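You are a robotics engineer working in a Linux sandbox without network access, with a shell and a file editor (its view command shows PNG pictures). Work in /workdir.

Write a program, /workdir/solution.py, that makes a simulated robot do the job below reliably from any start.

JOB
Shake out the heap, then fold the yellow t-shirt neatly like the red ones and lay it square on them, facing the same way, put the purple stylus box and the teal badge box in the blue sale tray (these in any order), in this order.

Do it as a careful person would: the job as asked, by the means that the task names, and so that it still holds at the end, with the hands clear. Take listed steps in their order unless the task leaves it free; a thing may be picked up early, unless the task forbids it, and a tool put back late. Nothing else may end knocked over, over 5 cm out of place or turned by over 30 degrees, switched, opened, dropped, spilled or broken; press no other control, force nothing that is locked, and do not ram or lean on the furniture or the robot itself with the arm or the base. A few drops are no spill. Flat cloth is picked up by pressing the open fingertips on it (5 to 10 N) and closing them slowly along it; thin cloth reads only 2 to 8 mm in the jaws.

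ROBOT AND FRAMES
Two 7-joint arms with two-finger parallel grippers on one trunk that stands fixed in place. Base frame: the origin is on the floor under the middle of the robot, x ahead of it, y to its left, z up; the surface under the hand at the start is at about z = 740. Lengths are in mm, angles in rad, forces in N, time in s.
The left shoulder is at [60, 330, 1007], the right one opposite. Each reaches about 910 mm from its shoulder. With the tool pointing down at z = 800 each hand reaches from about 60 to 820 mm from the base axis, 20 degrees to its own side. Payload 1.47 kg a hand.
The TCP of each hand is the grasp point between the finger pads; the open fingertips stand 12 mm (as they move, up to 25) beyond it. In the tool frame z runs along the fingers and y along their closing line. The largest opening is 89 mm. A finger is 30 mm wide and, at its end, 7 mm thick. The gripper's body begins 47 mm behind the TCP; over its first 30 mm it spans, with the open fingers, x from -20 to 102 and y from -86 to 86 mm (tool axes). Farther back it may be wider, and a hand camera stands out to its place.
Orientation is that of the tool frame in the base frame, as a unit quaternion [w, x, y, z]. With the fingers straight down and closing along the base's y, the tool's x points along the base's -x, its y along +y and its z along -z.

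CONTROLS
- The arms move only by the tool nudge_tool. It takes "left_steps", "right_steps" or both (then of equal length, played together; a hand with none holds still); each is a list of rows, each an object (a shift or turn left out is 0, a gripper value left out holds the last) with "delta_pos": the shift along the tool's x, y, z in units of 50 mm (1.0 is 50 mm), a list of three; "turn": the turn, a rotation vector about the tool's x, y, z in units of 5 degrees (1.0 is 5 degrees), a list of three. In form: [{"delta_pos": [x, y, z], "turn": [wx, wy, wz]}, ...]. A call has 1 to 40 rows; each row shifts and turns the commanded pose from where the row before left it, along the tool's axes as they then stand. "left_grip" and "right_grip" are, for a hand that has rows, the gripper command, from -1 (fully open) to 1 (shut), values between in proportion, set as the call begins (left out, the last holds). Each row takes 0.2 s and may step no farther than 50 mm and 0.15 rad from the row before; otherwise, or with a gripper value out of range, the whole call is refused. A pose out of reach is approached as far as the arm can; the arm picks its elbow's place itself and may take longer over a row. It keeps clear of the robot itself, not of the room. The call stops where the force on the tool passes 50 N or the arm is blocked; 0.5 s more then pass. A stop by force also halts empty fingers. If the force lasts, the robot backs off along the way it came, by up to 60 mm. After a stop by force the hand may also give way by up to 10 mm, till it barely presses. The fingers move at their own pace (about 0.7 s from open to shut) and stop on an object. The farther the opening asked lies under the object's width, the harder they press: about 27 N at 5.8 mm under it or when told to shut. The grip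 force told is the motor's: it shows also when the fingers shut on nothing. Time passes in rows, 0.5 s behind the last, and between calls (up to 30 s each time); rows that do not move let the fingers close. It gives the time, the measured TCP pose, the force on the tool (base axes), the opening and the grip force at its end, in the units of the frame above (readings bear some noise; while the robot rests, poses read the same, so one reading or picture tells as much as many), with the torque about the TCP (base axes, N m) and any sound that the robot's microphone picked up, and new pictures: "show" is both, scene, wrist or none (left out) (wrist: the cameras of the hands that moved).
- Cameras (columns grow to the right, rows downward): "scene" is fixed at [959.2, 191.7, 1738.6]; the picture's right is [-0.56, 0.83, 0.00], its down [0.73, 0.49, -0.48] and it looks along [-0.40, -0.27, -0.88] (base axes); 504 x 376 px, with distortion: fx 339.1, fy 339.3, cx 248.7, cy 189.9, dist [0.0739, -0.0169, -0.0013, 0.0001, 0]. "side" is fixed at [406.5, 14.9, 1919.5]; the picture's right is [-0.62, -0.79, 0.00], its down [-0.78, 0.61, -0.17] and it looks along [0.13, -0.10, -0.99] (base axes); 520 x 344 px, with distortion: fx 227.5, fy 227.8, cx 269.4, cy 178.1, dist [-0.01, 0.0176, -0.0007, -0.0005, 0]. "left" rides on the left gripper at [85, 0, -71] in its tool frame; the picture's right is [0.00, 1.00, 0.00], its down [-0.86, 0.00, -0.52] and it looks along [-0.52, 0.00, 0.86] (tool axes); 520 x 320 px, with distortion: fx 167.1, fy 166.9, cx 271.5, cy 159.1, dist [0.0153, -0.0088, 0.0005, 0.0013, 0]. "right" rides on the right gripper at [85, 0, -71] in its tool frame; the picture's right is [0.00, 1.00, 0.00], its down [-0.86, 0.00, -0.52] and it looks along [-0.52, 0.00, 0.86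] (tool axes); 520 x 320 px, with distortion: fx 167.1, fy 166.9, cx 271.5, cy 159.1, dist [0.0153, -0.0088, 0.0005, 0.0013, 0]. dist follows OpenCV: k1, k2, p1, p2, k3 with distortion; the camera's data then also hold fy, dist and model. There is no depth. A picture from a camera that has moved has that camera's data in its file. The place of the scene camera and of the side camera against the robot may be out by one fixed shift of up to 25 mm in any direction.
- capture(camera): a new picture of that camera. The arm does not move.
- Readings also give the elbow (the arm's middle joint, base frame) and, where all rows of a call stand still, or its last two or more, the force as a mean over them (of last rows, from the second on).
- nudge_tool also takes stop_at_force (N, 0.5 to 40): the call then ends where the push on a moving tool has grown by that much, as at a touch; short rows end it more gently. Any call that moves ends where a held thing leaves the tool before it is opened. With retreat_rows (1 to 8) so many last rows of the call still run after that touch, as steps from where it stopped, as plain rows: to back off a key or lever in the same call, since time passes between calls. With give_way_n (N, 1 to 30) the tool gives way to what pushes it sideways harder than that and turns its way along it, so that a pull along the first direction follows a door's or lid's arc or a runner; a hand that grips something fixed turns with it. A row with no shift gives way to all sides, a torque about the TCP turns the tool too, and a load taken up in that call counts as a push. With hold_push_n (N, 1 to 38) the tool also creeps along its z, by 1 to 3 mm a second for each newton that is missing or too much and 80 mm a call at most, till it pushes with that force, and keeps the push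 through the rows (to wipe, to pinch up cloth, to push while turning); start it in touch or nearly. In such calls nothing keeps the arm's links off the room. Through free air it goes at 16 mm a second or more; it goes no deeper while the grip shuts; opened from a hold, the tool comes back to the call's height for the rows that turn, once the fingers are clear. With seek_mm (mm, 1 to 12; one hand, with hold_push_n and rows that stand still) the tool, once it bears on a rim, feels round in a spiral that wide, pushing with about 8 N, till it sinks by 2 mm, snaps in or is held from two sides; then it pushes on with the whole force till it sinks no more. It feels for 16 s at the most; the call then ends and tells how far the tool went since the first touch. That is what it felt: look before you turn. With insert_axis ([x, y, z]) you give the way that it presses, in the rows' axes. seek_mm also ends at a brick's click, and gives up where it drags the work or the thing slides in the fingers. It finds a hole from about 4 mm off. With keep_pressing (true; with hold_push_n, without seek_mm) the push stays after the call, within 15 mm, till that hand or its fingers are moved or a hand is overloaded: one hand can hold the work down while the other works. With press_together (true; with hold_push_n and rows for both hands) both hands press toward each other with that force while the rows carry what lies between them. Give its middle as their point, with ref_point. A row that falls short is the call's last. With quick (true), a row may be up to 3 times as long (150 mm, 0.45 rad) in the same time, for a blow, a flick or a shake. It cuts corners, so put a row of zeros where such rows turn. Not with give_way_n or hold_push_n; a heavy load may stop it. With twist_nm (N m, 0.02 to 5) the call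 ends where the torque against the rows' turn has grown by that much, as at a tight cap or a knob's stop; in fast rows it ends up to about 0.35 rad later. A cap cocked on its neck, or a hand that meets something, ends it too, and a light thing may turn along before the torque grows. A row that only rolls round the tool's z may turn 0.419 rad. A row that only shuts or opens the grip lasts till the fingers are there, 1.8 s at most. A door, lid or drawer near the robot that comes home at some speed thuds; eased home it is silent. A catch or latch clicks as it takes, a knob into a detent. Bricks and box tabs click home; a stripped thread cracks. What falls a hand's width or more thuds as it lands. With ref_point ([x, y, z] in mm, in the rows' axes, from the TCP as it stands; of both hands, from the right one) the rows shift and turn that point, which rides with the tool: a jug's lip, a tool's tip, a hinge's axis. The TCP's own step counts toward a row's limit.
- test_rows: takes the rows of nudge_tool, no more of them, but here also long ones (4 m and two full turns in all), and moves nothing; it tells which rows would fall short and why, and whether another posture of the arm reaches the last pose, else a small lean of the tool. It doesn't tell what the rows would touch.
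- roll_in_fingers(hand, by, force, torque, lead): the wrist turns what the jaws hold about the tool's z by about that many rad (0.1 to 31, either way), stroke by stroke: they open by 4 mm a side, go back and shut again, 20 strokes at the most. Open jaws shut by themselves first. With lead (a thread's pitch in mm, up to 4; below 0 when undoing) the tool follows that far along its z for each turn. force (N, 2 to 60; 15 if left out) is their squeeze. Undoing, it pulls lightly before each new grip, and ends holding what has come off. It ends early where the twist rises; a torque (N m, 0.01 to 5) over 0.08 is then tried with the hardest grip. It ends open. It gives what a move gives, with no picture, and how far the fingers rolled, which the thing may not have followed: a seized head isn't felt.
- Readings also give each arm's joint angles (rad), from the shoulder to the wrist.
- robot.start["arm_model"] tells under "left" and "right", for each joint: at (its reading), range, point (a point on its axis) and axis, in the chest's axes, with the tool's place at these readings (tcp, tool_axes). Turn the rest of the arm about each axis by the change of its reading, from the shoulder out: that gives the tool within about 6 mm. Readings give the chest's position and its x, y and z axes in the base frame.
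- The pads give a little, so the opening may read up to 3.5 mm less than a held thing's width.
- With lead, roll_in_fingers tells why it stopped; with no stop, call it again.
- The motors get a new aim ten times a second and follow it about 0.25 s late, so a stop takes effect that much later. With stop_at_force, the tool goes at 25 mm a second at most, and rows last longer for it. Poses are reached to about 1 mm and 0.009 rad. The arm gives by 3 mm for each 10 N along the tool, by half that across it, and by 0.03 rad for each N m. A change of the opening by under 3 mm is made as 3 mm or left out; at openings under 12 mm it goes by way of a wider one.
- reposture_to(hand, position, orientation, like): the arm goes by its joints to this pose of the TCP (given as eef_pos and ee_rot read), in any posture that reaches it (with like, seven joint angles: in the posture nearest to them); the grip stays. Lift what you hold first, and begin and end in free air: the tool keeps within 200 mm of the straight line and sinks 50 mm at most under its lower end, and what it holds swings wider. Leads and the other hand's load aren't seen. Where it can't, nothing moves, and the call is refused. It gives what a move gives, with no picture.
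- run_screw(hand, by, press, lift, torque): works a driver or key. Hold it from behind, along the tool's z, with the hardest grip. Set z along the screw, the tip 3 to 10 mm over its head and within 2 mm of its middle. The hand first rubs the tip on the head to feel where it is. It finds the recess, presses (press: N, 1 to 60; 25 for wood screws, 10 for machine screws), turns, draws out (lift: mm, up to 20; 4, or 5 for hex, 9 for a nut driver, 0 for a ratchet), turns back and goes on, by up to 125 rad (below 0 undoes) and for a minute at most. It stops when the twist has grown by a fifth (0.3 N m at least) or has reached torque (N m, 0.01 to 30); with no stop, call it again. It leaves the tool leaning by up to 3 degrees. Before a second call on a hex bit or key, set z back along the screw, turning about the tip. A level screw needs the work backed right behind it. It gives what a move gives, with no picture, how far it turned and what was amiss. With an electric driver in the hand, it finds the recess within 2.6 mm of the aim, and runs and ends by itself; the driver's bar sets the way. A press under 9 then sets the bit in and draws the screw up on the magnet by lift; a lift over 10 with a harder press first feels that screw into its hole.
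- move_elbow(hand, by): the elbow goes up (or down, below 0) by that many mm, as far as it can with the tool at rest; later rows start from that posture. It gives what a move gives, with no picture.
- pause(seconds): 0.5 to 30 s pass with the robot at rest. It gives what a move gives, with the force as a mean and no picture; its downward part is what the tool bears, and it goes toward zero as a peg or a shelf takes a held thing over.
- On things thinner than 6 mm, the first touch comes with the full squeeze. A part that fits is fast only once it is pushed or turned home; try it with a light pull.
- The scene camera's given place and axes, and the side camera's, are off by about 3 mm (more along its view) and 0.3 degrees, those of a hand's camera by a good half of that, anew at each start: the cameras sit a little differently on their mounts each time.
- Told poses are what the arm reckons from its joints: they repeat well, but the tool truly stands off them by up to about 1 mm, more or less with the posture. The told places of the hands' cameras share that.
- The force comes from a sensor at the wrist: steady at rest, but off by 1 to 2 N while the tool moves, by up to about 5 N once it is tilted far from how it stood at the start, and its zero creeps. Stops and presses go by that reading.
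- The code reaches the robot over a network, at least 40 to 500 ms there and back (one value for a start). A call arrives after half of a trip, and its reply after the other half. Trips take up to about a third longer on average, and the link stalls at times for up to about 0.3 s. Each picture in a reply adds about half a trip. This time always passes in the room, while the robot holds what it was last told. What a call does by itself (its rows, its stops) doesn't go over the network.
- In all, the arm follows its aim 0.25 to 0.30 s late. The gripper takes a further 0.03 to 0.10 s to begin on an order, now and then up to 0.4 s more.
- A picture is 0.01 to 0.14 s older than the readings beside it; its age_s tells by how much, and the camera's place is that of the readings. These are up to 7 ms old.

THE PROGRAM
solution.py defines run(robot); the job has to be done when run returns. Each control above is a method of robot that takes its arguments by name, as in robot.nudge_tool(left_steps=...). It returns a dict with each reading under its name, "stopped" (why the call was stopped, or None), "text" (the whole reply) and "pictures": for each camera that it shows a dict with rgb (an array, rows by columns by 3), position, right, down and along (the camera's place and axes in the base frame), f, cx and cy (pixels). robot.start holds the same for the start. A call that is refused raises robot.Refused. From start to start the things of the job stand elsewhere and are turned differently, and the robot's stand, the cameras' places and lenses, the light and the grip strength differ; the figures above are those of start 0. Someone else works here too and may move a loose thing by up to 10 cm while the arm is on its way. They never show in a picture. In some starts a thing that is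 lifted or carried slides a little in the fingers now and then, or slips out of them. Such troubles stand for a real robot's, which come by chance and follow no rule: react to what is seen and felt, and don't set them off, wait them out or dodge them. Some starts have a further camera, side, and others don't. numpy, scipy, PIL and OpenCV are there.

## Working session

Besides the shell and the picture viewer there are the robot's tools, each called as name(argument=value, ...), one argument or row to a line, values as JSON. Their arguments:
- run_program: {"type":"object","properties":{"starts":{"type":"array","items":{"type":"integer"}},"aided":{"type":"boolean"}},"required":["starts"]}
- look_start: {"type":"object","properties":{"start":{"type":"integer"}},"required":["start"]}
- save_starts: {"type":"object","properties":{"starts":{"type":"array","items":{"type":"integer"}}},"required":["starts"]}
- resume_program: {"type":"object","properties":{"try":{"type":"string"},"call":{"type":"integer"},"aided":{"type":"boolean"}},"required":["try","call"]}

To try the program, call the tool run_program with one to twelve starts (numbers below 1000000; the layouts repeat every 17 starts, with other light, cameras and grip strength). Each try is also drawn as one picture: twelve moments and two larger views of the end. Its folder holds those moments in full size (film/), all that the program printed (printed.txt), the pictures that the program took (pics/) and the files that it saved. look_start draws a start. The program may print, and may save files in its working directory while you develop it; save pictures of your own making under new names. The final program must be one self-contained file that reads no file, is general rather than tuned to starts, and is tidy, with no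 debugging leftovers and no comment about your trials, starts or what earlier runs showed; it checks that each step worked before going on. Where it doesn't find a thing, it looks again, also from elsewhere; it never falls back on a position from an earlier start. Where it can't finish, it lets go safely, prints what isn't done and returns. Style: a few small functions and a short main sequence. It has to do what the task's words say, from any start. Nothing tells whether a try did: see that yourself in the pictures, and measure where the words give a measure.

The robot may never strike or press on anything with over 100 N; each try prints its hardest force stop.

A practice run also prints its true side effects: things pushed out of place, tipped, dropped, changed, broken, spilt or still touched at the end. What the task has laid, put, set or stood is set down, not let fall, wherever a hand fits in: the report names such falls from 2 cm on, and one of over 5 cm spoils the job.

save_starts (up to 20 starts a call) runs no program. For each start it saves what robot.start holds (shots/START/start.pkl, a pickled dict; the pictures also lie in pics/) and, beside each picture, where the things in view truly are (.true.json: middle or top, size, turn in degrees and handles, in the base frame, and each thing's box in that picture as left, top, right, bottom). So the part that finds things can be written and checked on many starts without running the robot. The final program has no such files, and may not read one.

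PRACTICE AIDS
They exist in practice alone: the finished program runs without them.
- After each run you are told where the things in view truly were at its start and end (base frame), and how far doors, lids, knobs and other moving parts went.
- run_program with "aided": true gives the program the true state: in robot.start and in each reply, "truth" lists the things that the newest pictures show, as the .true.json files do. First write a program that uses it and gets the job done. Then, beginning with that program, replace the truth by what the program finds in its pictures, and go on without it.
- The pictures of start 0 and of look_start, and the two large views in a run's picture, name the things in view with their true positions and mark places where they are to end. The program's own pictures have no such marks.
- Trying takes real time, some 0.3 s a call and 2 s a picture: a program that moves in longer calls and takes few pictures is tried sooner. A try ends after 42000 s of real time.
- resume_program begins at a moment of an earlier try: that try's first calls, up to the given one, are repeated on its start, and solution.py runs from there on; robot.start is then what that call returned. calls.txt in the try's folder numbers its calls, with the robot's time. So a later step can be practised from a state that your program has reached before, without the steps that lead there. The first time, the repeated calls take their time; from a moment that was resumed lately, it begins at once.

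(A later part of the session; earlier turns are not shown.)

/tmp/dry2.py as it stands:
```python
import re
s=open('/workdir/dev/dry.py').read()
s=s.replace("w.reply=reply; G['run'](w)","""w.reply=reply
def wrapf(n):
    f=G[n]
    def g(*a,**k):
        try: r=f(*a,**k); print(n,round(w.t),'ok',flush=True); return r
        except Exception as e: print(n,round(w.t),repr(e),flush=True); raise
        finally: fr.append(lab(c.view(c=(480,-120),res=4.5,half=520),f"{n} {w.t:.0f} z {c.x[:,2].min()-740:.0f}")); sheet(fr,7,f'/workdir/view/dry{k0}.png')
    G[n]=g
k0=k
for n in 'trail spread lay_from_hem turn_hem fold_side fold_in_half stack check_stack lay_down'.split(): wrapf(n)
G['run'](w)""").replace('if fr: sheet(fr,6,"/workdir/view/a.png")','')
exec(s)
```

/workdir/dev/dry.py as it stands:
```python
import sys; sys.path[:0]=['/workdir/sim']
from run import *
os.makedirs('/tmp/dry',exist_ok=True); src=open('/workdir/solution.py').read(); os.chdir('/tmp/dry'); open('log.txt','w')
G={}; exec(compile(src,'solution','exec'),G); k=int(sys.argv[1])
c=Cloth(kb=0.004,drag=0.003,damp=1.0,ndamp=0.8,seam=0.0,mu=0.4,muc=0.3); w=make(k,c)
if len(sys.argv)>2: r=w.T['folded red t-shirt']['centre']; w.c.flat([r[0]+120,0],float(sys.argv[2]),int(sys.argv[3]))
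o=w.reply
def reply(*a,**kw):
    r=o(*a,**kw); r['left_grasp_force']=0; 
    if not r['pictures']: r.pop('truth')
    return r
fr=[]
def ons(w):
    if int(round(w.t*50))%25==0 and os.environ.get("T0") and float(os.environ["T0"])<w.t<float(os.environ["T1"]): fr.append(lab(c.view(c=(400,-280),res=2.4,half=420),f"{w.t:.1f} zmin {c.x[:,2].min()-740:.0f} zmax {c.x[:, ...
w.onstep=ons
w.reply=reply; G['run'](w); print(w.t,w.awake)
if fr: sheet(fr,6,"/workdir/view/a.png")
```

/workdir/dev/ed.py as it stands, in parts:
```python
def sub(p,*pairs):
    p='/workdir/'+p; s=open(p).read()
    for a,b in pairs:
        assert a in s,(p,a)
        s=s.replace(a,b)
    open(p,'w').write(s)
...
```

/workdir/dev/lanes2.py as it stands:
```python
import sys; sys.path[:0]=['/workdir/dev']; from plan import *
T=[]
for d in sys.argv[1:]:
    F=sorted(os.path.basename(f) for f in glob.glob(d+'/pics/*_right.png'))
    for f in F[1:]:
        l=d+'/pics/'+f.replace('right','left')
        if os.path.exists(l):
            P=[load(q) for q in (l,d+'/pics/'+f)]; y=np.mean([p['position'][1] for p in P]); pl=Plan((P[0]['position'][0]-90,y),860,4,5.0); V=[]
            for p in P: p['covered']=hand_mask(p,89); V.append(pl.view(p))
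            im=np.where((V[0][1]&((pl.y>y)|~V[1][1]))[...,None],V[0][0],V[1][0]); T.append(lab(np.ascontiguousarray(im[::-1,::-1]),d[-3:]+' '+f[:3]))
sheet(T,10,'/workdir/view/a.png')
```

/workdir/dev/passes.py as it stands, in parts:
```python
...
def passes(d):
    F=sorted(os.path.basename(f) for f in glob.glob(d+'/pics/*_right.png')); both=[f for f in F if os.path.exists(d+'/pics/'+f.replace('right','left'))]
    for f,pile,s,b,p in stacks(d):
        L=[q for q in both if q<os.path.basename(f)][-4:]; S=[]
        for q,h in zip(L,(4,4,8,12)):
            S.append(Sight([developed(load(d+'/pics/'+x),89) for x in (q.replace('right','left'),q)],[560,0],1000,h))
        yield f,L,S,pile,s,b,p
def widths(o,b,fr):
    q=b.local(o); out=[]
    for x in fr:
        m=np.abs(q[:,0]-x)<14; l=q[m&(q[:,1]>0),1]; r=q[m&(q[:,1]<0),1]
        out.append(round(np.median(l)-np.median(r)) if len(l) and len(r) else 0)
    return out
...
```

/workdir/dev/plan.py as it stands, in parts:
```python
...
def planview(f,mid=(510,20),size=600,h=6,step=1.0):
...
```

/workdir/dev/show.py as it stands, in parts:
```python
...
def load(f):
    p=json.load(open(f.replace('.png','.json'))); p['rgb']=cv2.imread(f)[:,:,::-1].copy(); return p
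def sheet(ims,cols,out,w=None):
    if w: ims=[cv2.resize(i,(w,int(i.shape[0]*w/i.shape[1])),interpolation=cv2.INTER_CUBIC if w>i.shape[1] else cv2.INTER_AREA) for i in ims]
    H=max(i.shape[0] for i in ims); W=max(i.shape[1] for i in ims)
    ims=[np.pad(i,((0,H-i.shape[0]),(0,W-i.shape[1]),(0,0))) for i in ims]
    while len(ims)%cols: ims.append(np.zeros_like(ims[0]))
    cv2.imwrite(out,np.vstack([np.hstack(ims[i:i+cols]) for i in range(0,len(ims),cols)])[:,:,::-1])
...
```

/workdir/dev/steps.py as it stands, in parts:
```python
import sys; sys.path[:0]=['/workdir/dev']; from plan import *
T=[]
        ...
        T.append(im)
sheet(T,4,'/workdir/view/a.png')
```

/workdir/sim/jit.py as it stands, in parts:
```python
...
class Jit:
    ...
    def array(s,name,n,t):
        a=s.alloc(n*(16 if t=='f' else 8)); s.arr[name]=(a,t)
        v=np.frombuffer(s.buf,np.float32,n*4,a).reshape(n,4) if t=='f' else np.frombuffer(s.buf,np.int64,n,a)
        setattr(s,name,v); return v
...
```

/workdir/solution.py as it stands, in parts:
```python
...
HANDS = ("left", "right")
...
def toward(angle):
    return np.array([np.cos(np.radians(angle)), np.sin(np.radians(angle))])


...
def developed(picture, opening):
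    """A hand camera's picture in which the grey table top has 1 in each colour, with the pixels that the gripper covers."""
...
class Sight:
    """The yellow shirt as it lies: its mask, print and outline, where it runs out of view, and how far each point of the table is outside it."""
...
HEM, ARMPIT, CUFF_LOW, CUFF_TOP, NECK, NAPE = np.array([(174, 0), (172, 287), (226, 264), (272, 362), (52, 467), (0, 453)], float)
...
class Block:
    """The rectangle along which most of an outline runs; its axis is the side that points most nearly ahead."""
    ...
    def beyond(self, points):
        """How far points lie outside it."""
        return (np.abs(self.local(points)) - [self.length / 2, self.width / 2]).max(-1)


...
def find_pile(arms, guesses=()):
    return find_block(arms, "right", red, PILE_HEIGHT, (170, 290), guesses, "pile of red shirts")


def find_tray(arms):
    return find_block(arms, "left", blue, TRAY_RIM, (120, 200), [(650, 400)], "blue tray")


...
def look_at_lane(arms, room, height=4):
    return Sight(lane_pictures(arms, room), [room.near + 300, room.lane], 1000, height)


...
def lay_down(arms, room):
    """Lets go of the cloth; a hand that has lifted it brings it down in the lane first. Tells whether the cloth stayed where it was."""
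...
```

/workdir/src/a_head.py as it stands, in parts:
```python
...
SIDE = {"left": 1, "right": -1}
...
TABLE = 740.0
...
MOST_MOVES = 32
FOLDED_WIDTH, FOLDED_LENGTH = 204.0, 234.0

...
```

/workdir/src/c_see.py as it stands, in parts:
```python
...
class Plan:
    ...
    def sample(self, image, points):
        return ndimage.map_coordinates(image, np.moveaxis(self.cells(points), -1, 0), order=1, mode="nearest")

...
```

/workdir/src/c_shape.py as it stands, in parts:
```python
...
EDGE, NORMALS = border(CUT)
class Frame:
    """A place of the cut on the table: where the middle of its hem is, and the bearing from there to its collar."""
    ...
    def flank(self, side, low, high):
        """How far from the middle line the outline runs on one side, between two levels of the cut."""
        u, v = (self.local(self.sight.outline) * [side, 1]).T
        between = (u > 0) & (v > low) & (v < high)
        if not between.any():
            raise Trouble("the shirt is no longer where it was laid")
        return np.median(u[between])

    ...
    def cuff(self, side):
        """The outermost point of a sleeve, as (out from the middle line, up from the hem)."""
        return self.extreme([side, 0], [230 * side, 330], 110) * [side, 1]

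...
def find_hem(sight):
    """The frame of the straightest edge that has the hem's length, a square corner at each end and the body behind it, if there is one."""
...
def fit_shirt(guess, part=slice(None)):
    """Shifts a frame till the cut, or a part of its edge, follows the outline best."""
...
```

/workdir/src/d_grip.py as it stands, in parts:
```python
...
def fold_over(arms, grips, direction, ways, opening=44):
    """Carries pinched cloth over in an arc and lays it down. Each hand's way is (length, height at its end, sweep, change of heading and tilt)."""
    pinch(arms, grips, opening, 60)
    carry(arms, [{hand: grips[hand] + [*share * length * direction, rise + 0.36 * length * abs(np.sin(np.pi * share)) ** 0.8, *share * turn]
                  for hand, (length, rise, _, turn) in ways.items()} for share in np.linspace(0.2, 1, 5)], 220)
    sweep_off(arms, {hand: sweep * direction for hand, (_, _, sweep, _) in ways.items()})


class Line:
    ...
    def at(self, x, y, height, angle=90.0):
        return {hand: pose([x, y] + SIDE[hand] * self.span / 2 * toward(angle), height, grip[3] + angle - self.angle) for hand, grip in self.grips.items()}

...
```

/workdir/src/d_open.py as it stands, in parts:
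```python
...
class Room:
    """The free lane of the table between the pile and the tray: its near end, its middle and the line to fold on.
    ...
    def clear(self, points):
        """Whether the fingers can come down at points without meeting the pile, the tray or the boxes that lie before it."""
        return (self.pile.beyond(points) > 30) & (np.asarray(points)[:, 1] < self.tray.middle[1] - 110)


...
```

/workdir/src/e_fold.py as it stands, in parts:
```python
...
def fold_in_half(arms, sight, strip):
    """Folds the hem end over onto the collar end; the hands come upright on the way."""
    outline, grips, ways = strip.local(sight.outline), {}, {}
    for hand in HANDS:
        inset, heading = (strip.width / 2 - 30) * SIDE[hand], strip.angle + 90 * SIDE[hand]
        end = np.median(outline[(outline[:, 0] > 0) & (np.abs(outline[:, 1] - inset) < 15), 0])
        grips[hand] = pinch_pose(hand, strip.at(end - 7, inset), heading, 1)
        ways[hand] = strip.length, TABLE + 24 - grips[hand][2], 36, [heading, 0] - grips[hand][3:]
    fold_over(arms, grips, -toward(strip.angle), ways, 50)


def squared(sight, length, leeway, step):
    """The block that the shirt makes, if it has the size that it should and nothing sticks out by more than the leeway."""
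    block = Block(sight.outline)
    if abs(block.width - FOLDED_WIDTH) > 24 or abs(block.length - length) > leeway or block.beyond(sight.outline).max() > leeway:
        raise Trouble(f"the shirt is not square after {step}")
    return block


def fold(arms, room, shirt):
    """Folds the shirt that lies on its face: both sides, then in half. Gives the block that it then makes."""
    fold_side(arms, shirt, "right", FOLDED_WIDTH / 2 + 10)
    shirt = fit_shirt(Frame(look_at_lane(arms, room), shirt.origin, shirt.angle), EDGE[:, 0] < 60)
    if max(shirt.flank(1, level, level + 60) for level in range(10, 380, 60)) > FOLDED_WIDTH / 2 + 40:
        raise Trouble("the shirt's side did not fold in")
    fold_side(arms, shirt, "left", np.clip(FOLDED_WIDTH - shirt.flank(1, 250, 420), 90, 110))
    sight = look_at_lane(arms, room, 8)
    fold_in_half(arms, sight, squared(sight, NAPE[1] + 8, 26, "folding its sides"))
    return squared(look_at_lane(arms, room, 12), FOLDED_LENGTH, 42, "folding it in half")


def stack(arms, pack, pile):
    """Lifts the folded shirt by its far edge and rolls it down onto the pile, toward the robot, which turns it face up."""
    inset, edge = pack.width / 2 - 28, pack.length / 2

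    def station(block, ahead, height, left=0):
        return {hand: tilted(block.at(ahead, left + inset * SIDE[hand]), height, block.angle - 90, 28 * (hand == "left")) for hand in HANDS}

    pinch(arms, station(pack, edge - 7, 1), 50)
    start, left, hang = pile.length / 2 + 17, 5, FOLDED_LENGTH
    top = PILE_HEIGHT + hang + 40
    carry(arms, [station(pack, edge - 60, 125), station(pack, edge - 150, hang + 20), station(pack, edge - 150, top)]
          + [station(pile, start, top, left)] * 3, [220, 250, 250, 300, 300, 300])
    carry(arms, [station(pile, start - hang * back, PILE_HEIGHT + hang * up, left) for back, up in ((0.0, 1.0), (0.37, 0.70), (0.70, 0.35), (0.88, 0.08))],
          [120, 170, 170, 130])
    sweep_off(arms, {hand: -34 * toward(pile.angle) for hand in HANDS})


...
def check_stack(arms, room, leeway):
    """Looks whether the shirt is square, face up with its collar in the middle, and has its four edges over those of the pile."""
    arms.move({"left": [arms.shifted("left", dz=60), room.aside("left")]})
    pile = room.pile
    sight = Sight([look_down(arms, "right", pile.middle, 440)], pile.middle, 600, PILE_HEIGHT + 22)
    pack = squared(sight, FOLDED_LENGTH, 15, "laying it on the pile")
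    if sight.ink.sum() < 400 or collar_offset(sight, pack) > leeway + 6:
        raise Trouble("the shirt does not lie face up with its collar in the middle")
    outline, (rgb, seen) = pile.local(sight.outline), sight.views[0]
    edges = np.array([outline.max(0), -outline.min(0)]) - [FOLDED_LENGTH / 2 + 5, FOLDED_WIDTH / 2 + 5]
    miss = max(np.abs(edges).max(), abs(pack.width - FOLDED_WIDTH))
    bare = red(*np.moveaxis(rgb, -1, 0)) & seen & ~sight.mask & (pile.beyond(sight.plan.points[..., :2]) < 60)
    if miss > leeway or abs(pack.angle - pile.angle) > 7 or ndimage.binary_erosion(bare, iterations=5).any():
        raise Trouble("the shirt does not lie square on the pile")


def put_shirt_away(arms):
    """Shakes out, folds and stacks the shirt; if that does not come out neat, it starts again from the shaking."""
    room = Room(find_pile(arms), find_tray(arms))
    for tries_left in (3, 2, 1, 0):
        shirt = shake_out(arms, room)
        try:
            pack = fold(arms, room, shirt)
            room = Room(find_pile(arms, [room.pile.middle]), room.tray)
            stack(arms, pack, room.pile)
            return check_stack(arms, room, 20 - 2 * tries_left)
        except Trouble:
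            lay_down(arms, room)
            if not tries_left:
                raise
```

```bash
cd /workdir; cp -r src src_v8; cp solution.py dev/solution_v8.py; python3 dev/steps.py runs/022_start211 runs/022_start215 runs/022_start208 runs/022_start206 2>&1 | tail -5; cat > /tmp/s211.py <<'E'
import sys; sys.path[:0]=['/workdir/dev']; from passes import *
T=[]
for d,ns in (('runs/022_start211',(348,353,358)),):
    for n in ns:
        f=f'{d}/pics/{n:03d}_left.png'; T.append(planview(f,(530,0),580,step=1.6))
    s=Sight([developed(load(f.replace('left',h)),89) for h in HANDS],[560,0],1000,8); b=Block(s.outline); print(b.length,b.width,b.beyond(s.outline).max(),widths(s.outline,b,(-170,-120,-50,20,100,190)))
T.append(T[0]*0)
for d,k in (('runs/022_start206',0),('runs/022_start211',0),('runs/022_start202',1)):
    f,L,S,pile,s,b,p=list(passes(d))[k]
    for q in L: T.append(planview(d+'/pics/'+q.replace('right','left'),(530,0),580,step=1.6))
sheet(T,4,'/workdir/view/a.png')
E
python3 /tmp/s211.py
```

```text
runs/022_start211 hem 336 cuffs [212. 325.] [196. 376.] shift1 [[42.0, 11.0], [33.0, 461.0]] R1 [172, 176, 211, 214] R2 [122, 124, 112, 105] L2 [151, 155, 188, 185]
runs/022_start215 hem 346 cuffs [224. 307.] [206. 318.] shift1 [[22.0, -5.0], [4.0, 445.0]] R1 [100, 107, 100, 100] R2 [80, 91, 89, 94] L2 [128, 127, 117, 109]
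runs/022_start208 hem 340 cuffs [239. 318.] [214. 388.] shift1 [[24.0, -5.0], [2.0, 444.0]] R1 [91, 102, 106, 109] R2 [75, 88, 95, 103] L2 [110, 112, 109, 107]
runs/022_start206 hem 330 cuffs [206. 349.] [218. 321.] shift1 [[20.0, -3.0], [-3.0, 447.0]] R1 [105, 117, 118, 116] R2 [86, 101, 107, 110] L2 [102, 102, 97, 96]
455.9185178125696 191.6013001941564 29.023511957154767 [172, 154, 175, 196, 204, 202]
```

View /workdir/view/a.png

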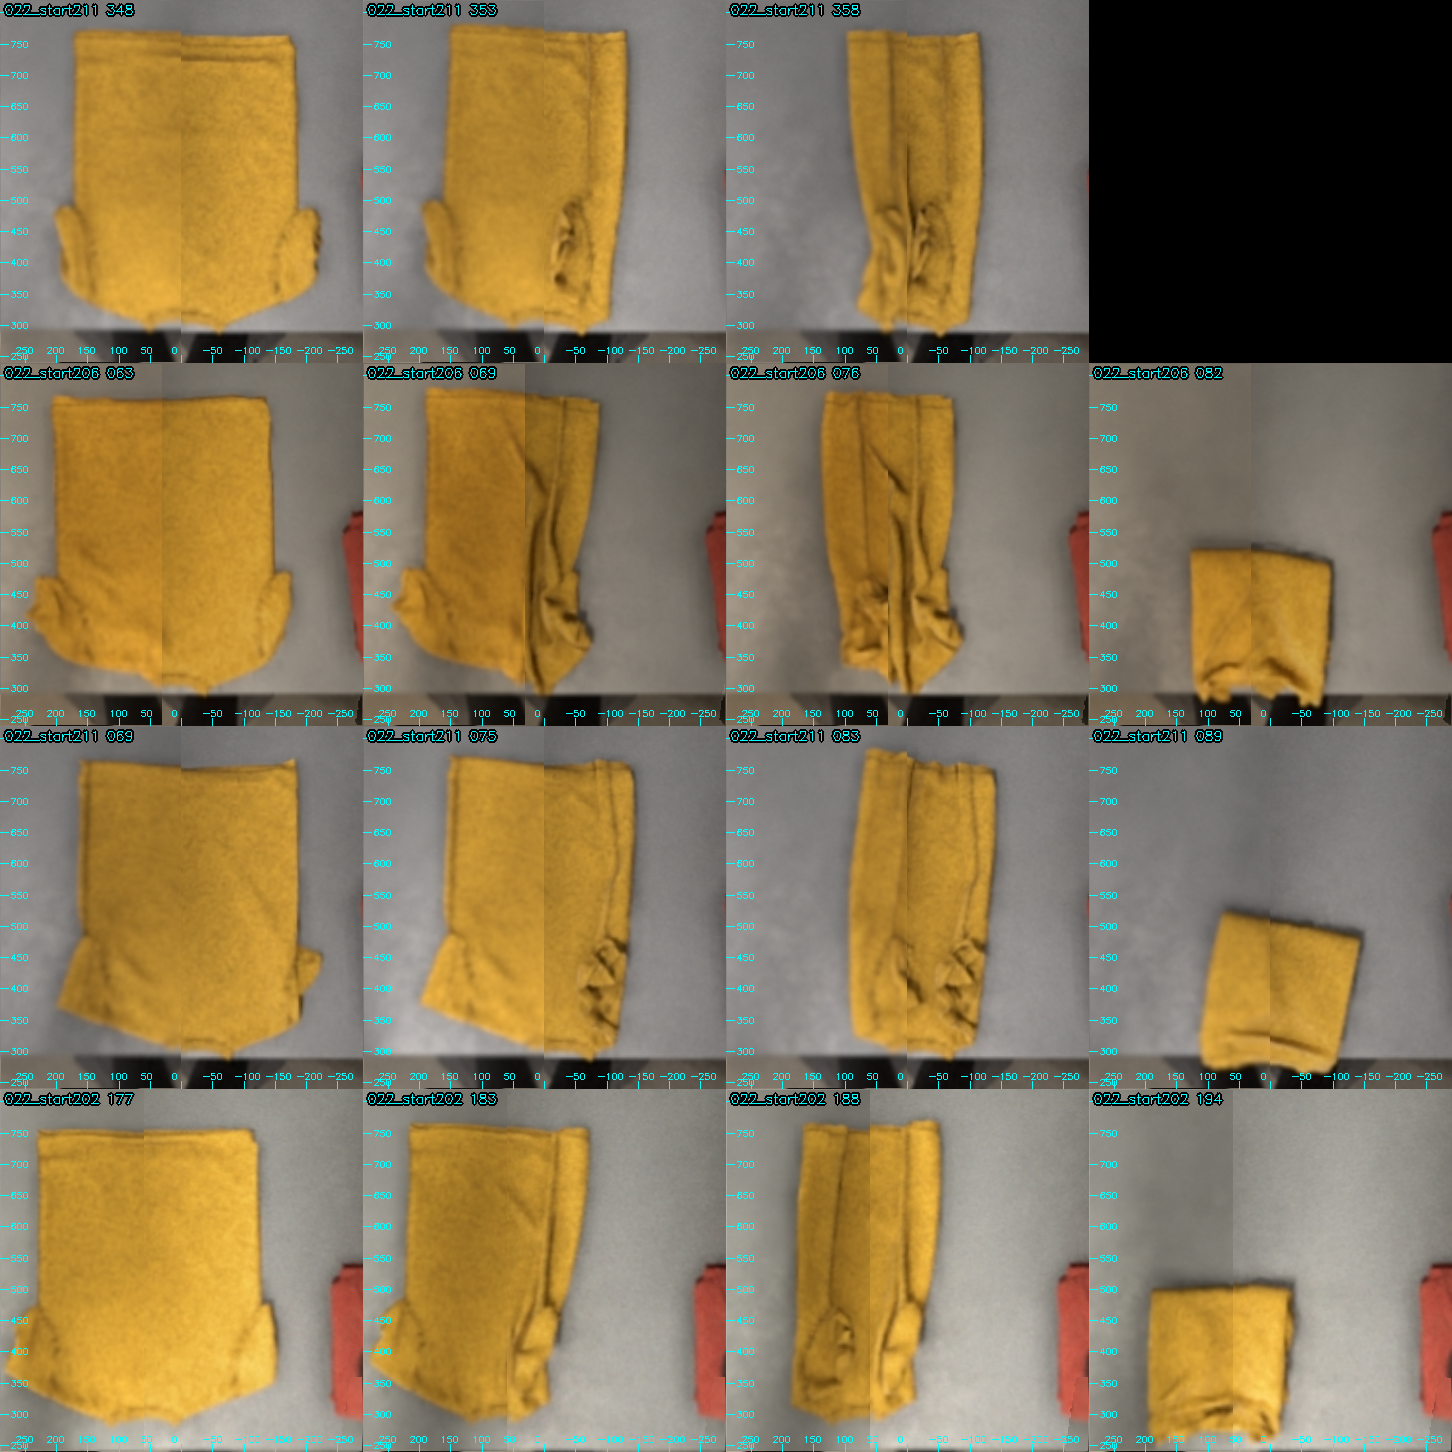

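```bash
cd /workdir; cat > dev/sleeves.py <<'E'
import sys; sys.path[:0]=['/workdir/dev']; from passes import *
rows=[]; T=[]
for d in sys.argv[1:]:
    for f,L,S,pile,s,b,p in passes(d):
        try:
            sh=fit_shirt(find_hem(S[0])); s1=fit_shirt(Frame(S[1],sh.origin,sh.angle),EDGE[:,0]<60); s2=Frame(S[2],s1.origin,s1.angle)
        except Exception as e: continue
        W=207 if '022' not in d else 204; c1=112.5 if W==207 else 112; c2=np.clip(W-s1.flank(1,250,420),W-115+(1 if W==204 else 0),W-95+(1 if W==204 else 0))
        sft=s1.flank(1,280,400)-s2.flank(1,280,400)
        for side,fr,c,after,k,add in ((1,sh,c1,s1,1,0),(-1,s1,c2,s2,2,sft)):
            u,v=fr.cuff(side); g=np.array([min(u-16,222),np.clip(v,330,362)])
            edge=fr.flank(side,g[1]-10,g[1]+10)
            dev=after.flank(side,290,390)-add-c
            P0=S[k-1]; im=[]
            for Sx,F in ((S[k-1],fr),(S[k],after)):
                uu,vv=np.meshgrid(np.arange(-40,290,2.)*side,np.arange(220,480,2.)); pts=F.at(np.dstack([uu,vv])); V=Sx.views[1 if side==1 else 0][0]
                a=np.dstack([Sx.plan.sample(V[...,j],pts) for j in range(3)]); a=np.clip(a/np.percentile(a[...,0],90)*230,0,255).astype(np.uint8).copy()
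                cv2.line(a,(int((c+40)/2),0),(int((c+40)/2),130),(0,255,255)); 
                if Sx is P0: cv2.circle(a,(int((g[0]+40)/2),int((g[1]-220)/2)),3,(255,0,0),-1)
                im.append(a)
            rows.append((round(u),round(v),round(edge),round(g[0]),side,round(c),round(dev),f[5:17]+f[-14:-10],np.hstack(im)))
rows.sort(key=lambda r:r[0])
for r in rows: print(r[:-1])
sheet([lab(r[-1],f'{r[0]} s{r[4]} dev {r[6]}') for r in rows],5,'/workdir/view/a.png')
E
python3 dev/sleeves.py runs/02[012]*
```

```text
(197, 379, 191, 181, 1, 112, -11, '020_start37//100')
(200, 324, 199, 184, -1, 99, -17, '020_start50//068')
(200, 293, 197, 184, 1, 112, -37, '022_start206/092')
(202, 287, 193, 186, 1, 112, -10, '022_start201/068')
(206, 349, 206, 190, 1, 112, 5, '022_start206/322')
(207, 304, 205, 191, 1, 112, -23, '020_start46//067')
(207, 386, 202, 191, 1, 112, -46, '021_start207/099')
(207, 322, 207, 191, -1, 101, -12, '022_start201/068')
(207, 363, 207, 191, 1, 112, -41, '022_start202/203')
(209, 306, 206, 193, -1, 105, -18, '022_start201/162')
(209, 275, 203, 193, 1, 112, -12, '022_start206/248')
(209, 346, 209, 193, -1, 104, -3, '022_start215/078')
(210, 324, 208, 194, -1, 97, -23, '020_start35//123')
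(210, 363, 208, 194, -1, 112, 10, '021_start207/099')
(210, 312, 203, 194, 1, 112, -8, '022_start211/099')
(211, 325, 209, 195, -1, 94, -7, '021_start213/120')
(213, 388, 206, 197, 1, 112, -2, '021_start200/107')
(214, 355, 214, 198, 1, 112, -2, '020_start35//123')
(214, 383, 206, 198, -1, 98, 2, '022_start211/099')
(215, 302, 210, 199, 1, 112, -15, '021_start204/123')
(215, 298, 208, 199, 1, 112, -6, '022_start201/262')
(215, 380, 206, 199, -1, 97, 1, '022_start208/155')
(216, 346, 216, 200, 1, 112, -5, '020_start50//068')
(216, 321, 215, 200, -1, 99, -5, '021_start205/068')
(216, 333, 216, 200, 1, 112, -3, '021_start210/117')
(216, 376, 211, 200, -1, 110, 8, '022_start202/203')
(216, 374, 213, 200, -1, 96, -10, '022_start202/256')
(216, 319, 213, 200, -1, 90, -1, '022_start206/322')
(217, 285, 208, 201, 1, 112, -5, '021_start205/068')
(219, 314, 218, 203, -1, 96, 4, '021_start200/270')
(219, 375, 216, 203, 1, 112, -4, '022_start202/256')
(220, 353, 219, 204, -1, 96, -6, '020_start38//120')
(221, 343, 219, 205, 1, 112, 0, '021_start213/120')
(221, 348, 218, 205, -1, 110, -11, '022_start206/092')
(222, 322, 219, 206, 1, 112, -2, '020_start38//120')
(222, 359, 220, 206, -1, 97, 2, '022_start201/262')
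(222, 310, 214, 206, 1, 112, -9, '022_start211/293')
(223, 335, 223, 207, -1, 112, -10, '020_start46//067')
(223, 310, 220, 207, 1, 112, -13, '022_start201/162')
(223, 340, 221, 207, -1, 103, 3, '022_start206/248')
(224, 388, 214, 208, -1, 97, 1, '021_start200/107')
(224, 307, 220, 208, 1, 112, -12, '022_start215/078')
(227, 360, 226, 211, 1, 112, -17, '022_start202/099')
(228, 356, 208, 212, -1, 109, 18, '022_start202/099')
(230, 321, 228, 214, -1, 96, 9, '021_start200/194')
(239, 318, 237, 222, 1, 112, -4, '022_start208/155')
(243, 330, 240, 222, -1, 97, 3, '021_start210/117')
(248, 316, 242, 222, 1, 112, -1, '021_start200/270')
(249, 334, 247, 222, 1, 112, -1, '021_start200/194')
(249, 372, 244, 222, -1, 100, -13, '022_start211/293')
(255, 357, 253, 222, -1, 110, 1, '021_start204/123')
(262, 359, 259, 222, 1, 112, -8, '022_start211/197')
(263, 356, 261, 222, -1, 99, 5, '022_start211/197')
(268, 360, 267, 222, -1, 105, -20, '020_start37//100')
```

View /workdir/view/a.png

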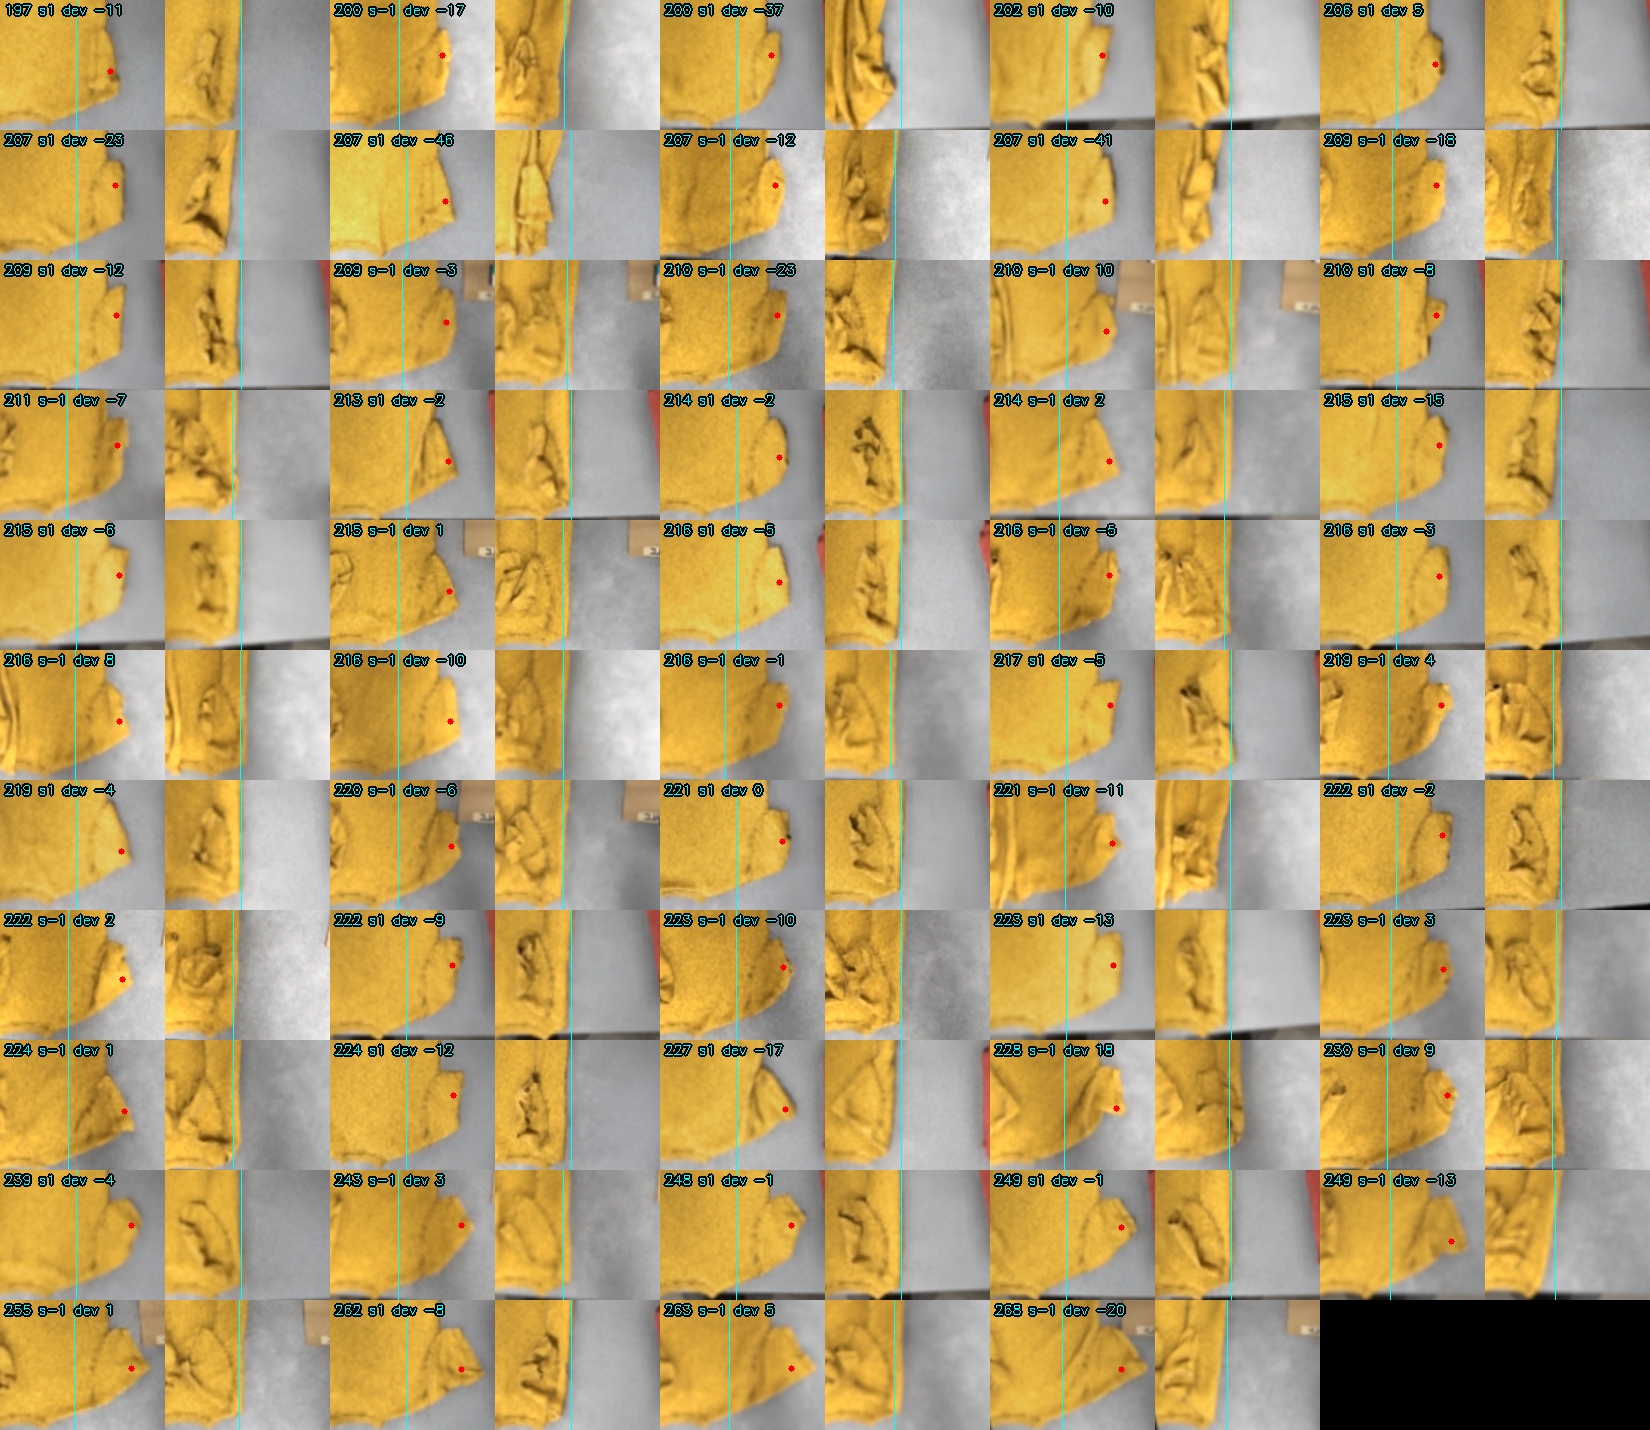

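```bash
cd /workdir; PYTHONPATH=dev python3 - <<'E'
from ed import *
sub('src/a_head.py',("FOLDED_WIDTH, FOLDED_LENGTH = 204.0, 234.0","STRIP_WIDTH = 188.0\nFOLDED_WIDTH, FOLDED_LENGTH = 204.0, 234.0"))
sub('src/d_grip.py',("rise + 0.36 * length * abs(","rise + 0.36 * max(length, 130) * abs("))
sub('src/e_fold.py',
("inset, heading = (strip.width / 2 - 30) * SIDE[hand],","inset, heading = max(strip.width / 2 - 30, 66) * SIDE[hand],"),
("ways[hand] = strip.length, TABLE","ways[hand] = strip.length - 12, TABLE"),
("def squared(sight, length, leeway, step):","def squared(sight, length, width, leeway, step):"),
("abs(block.width - FOLDED_WIDTH) > 24","abs(block.width - width) > 24"),
('''"""Folds the shirt that lies on its face: both sides, then in half. Gives the block that it then makes."""''',
 '''"""Folds the shirt that lies on its face: both sides, then in half. Gives the block that it then makes.

    The strip is made narrower than the pile, as it widens again in folding and stacking.
    """'''),
('"right", FOLDED_WIDTH / 2 + 10)','"right", STRIP_WIDTH / 2 + 10)'),
("> FOLDED_WIDTH / 2 + 40:","> STRIP_WIDTH / 2 + 44:"),
("np.clip(FOLDED_WIDTH - shirt.flank(1, 250, 420), 90, 110)","np.clip(STRIP_WIDTH - shirt.flank(1, 170, 330), 82, 96)"),
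("squared(sight, NAPE[1] + 8, 26,","squared(sight, NAPE[1] + 8, STRIP_WIDTH, 26,"),
("squared(look_at_lane(arms, room, 12), FOLDED_LENGTH, 42,","squared(look_at_lane(arms, room, 12), FOLDED_LENGTH, STRIP_WIDTH + 8, 42,"),
("inset, edge = pack.width / 2 - 28, pack.length / 2","inset, edge = max(pack.width / 2 - 28, 72), pack.length / 2"),
("pile.length / 2 + 17, 5,","pile.length / 2 + 14, 4,"),
("squared(sight, FOLDED_LENGTH, 15,","squared(sight, FOLDED_LENGTH, FOLDED_WIDTH, 15,"),
("for tries_left in (3, 2, 1, 0):\n        shirt","for leeway in (14, 17, 19, 20, 20):\n        shirt"),
('''            return check_stack(arms, room, 20 - 2 * tries_left)
        except Trouble:
            lay_down(arms, room)
            if not tries_left:
                raise
''','''            return check_stack(arms, room, leeway)
        except Trouble as trouble:
            last_trouble = trouble
            lay_down(arms, room)
    raise last_trouble
'''))
E
cat src/?_*.py > solution.py; diff dev/solution_v8.py solution.py; (timeout 900 python3 /tmp/dry2.py 0 180 0 > /tmp/dry0.txt 2>&1 &); (timeout 900 python3 /tmp/dry2.py 9 180 1 > /tmp/dry9.txt 2>&1 &); sleep 200; tail -n 30 /tmp/dry[09].txt
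```

```text
24a25
> STRIP_WIDTH = 188.0
645c646
<     carry(arms, [{hand: grips[hand] + [*share * length * direction, rise + 0.36 * length * abs(np.sin(np.pi * share)) ** 0.8, *share * turn]
---
>     carry(arms, [{hand: grips[hand] + [*share * length * direction, rise + 0.36 * max(length, 130) * abs(np.sin(np.pi * share)) ** 0.8, *share * turn]
889c890
<         inset, heading = (strip.width / 2 - 30) * SIDE[hand], strip.angle + 90 * SIDE[hand]
---
>         inset, heading = max(strip.width / 2 - 30, 66) * SIDE[hand], strip.angle + 90 * SIDE[hand]
892c893
<         ways[hand] = strip.length, TABLE + 24 - grips[hand][2], 36, [heading, 0] - grips[hand][3:]
---
>         ways[hand] = strip.length - 12, TABLE + 24 - grips[hand][2], 36, [heading, 0] - grips[hand][3:]
896c897
< def squared(sight, length, leeway, step):
---
> def squared(sight, length, width, leeway, step):
899c900
<     if abs(block.width - FOLDED_WIDTH) > 24 or abs(block.length - length) > leeway or block.beyond(sight.outline).max() > leeway:
---
>     if abs(block.width - width) > 24 or abs(block.length - length) > leeway or block.beyond(sight.outline).max() > leeway:
905,906c906,910
<     """Folds the shirt that lies on its face: both sides, then in half. Gives the block that it then makes."""
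<     fold_side(arms, shirt, "right", FOLDED_WIDTH / 2 + 10)
---
>     """Folds the shirt that lies on its face: both sides, then in half. Gives the block that it then makes.
> 
>     The strip is made narrower than the pile, as it widens again in folding and stacking.
>     """
>     fold_side(arms, shirt, "right", STRIP_WIDTH / 2 + 10)
908c912
<     if max(shirt.flank(1, level, level + 60) for level in range(10, 380, 60)) > FOLDED_WIDTH / 2 + 40:
---
>     if max(shirt.flank(1, level, level + 60) for level in range(10, 380, 60)) > STRIP_WIDTH / 2 + 44:
910c914
<     fold_side(arms, shirt, "left", np.clip(FOLDED_WIDTH - shirt.flank(1, 250, 420), 90, 110))
---
>     fold_side(arms, shirt, "left", np.clip(STRIP_WIDTH - shirt.flank(1, 170, 330), 82, 96))
912,913c916,917
<     fold_in_half(arms, sight, squared(sight, NAPE[1] + 8, 26, "folding its sides"))
<     return squared(look_at_lane(arms, room, 12), FOLDED_LENGTH, 42, "folding it in half")
---
>     fold_in_half(arms, sight, squared(sight, NAPE[1] + 8, STRIP_WIDTH, 26, "folding its sides"))
>     return squared(look_at_lane(arms, room, 12), FOLDED_LENGTH, STRIP_WIDTH + 8, 42, "folding it in half")
918c922
<     inset, edge = pack.width / 2 - 28, pack.length / 2
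---
>     inset, edge = max(pack.width / 2 - 28, 72), pack.length / 2
924c928
<     start, left, hang = pile.length / 2 + 17, 5, FOLDED_LENGTH
---
>     start, left, hang = pile.length / 2 + 14, 4, FOLDED_LENGTH
951c955
<     pack = squared(sight, FOLDED_LENGTH, 15, "laying it on the pile")
---
>     pack = squared(sight, FOLDED_LENGTH, FOLDED_WIDTH, 15, "laying it on the pile")
965c969
<     for tries_left in (3, 2, 1, 0):
---
>     for leeway in (14, 17, 19, 20, 20):
971,972c975,977
<             return check_stack(arms, room, 20 - 2 * tries_left)
<         except Trouble:
---
>             return check_stack(arms, room, leeway)
>         except Trouble as trouble:
>             last_trouble = trouble
974,975c979
<             if not tries_left:
<                 raise
---
>     raise last_trouble
==> /tmp/dry0.txt <==
Not done: shaking out, folding and stacking the yellow t-shirt (the yellow shirt is not in sight)
Not done: putting the purple stylus box in the tray (the purple stylus box is not in sight)
Not done: putting the teal badge box in the tray (the teal badge box is not in sight)
92.81999999999972 0

==> /tmp/dry9.txt <==
turn_hem 23 ok
lay_from_hem 39 ok
spread 55 ok
lay_from_hem 71 ok
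spread 87 ok
spread 103 ok
lay_from_hem 120 ok
fold_side 130 ok
fold_side 139 ok
lay_down 151 ok
spread 167 ok
```

```bash
cd /workdir; grep -n "def flat" -A8 sim/*.py | head -20; cat /tmp/dry9.txt
```

```text
sim/cloth.py:191:    def flat(s,c=(520,0),yaw=0,up=1):
sim/cloth.py-192-        a=np.radians(yaw); v=s.uv[:,1]-230; u=-s.uv[:,0]*up
sim/cloth.py-193-        s.set(np.stack([c[0]+v*np.cos(a)-u*np.sin(a),c[1]+v*np.sin(a)+u*np.cos(a),743+1.45*s.side*up],1))
sim/cloth.py-194-    def step(s,idx=None,target=None):
sim/cloth.py-195-        j=s.j; j.W[:]=1
sim/cloth.py-196-        if idx is not None and len(idx): j.W[idx]=0; j.KV[idx,:3]=(target-s.x[idx])/s.DT
sim/cloth.py-197-        he=np.where(j.W[s.E[:,0],0]!=j.W[s.E[:,1],0])[0]; j.nh[0]=len(he); j.HE[:len(he)]=he; j.F[:]=0
sim/cloth.py-198-        j.step()
sim/cloth.py-199-    def speed(s): return np.linalg.norm(s.j.V[:,:3],axis=1)
turn_hem 23 ok
lay_from_hem 39 ok
spread 55 ok
lay_from_hem 71 ok
spread 87 ok
spread 103 ok
lay_from_hem 120 ok
fold_side 130 ok
fold_side 139 ok
lay_down 151 ok
spread 167 ok
```

View /workdir/view/dry9.png

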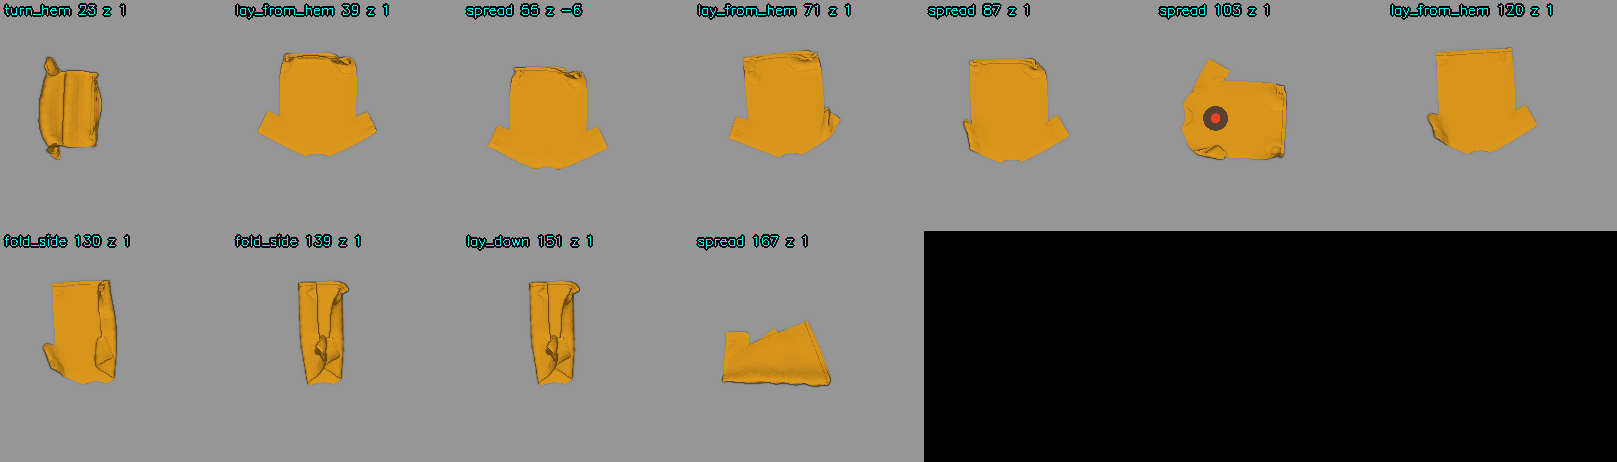

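```bash
cd /workdir; pkill -f dry2.py; (timeout 900 python3 /tmp/dry2.py 0 180 -1 > /tmp/dry0.txt 2>&1 &); (timeout 900 python3 /tmp/dry2.py 4 180 -1 > /tmp/dry4.txt 2>&1 &); sleep 170; tail -n 30 /tmp/dry[04].txt; python3 -c "
from PIL import Image
a,b=[Image.open(f'view/dry{k}.png') for k in (0,4)]; c=Image.new('RGB',(max(a.width,b.width),a.height+b.height)); c.paste(a,(0,0)); c.paste(b,(0,a.height)); c.save('view/a.png')"
```

```text
==> /tmp/dry0.txt <==
!! call 9 right short 11 [ 621. -438. 1317.] [-0.1  0.6 -0.3  0.3  0.2  1.9 -0.7]
trail 28 ok
spread 46 ok
spread 64 ok
spread 82 ok
spread 100 ok
lay_from_hem 118 ok
fold_side 129 ok
fold_side 140 ok

==> /tmp/dry4.txt <==
trail 32 ok
spread 52 ok
spread 72 ok
spread 92 ok
spread 112 ok
spread 131 ok
trail 151 ok
```

View /workdir/view/a.png

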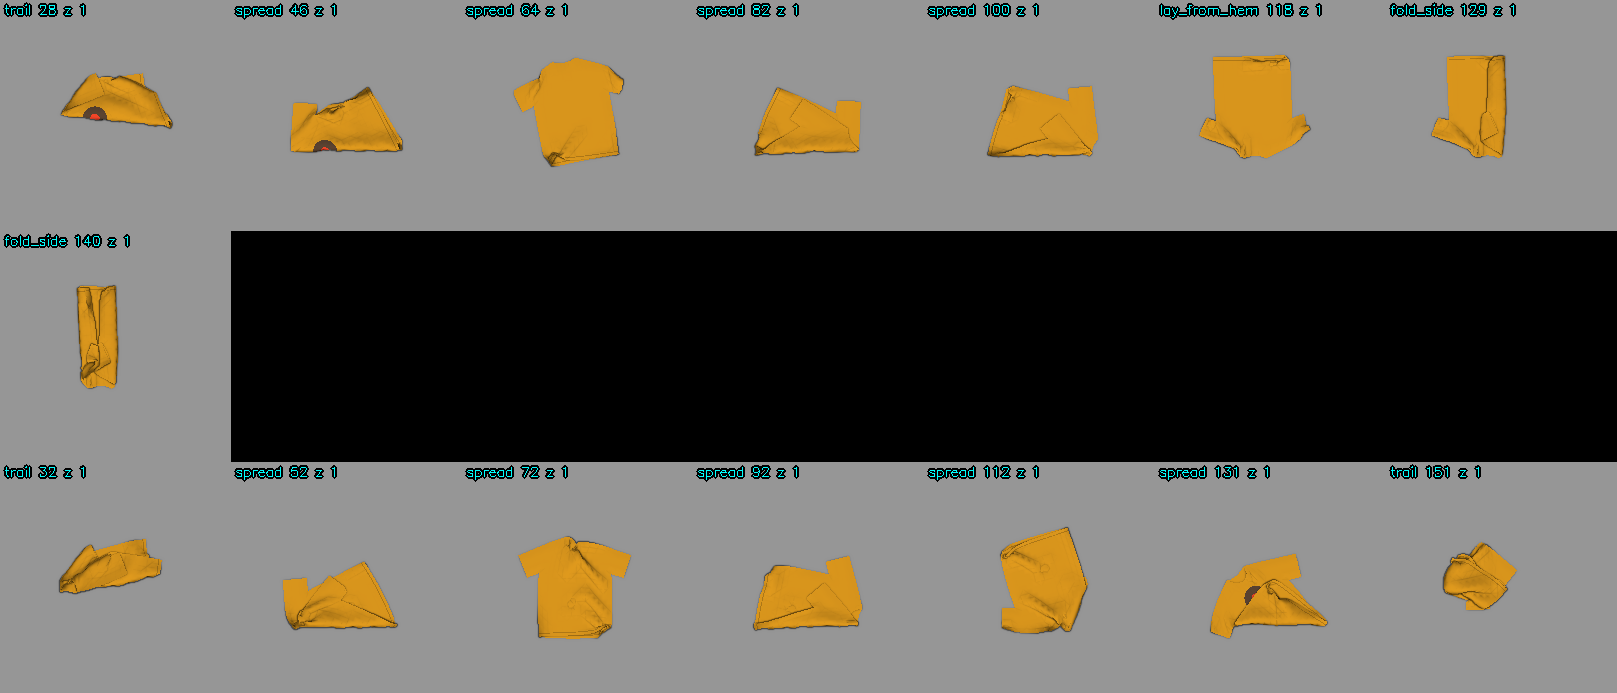

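```bash
cd /workdir; cat /tmp/dry0.txt | tail -6; pkill -f dry2.py; PYTHONPATH=dev python3 - <<'E'
from ed import *
sub('src/d_open.py',('''        """Whether the fingers can come down at points without meeting the pile, the tray or the boxes that lie before it."""
        return (self.pile.beyond(points) > 30) & (np.asarray(points)[:, 1] < self.tray.middle[1] - 110)
''','''        """Whether the fingers can come down at points without meeting the pile, the tray or the board that lies before it."""
        board = self.tray.beyond(points + self.tray.length * toward(self.tray.angle))
        return np.min([self.pile.beyond(points), self.tray.beyond(points), board], 0) > 30
'''))
E
cat src/?_*.py > solution.py; python3 dev/lanes2.py runs/022_start208 runs/022_start215 runs/022_start202; python3 - <<'E'
import sys; sys.path[:0]=['/workdir/dev']; from plan import *
p=developed(load(sorted(glob.glob('runs/022_start208/pics/*_left.png'))[1]),89); G['look_down']=lambda *a:p; t=find_tray(None); print(t.middle,t.length,t.width,t.angle)
p=developed(load(sorted(glob.glob('runs/022_start208/pics/*_right.png'))[1]),89); r=Room(find_pile(None),t); print(r.line,r.lane,r.clear([np.array([300,170.]),np.array([480,175.]),np.array([480,160.]),np.array([680,175.]),np.array([340,-400.])]))
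E
```

```text
spread 82 ok
spread 100 ok
lay_from_hem 118 ok
fold_side 129 ok
fold_side 140 ok
fold_in_half 152 ok
[640.62925262 280.43409038] 146.03081725591477 159.51782381716325 -1.168859779690265Traceback (most recent call last):
  File "<stdin>", line 3, in <module>
  File "prog", line 575, in find_pile
  File "prog", line 540, in find_block
Trouble: the pile of red shirts is not in sight
```

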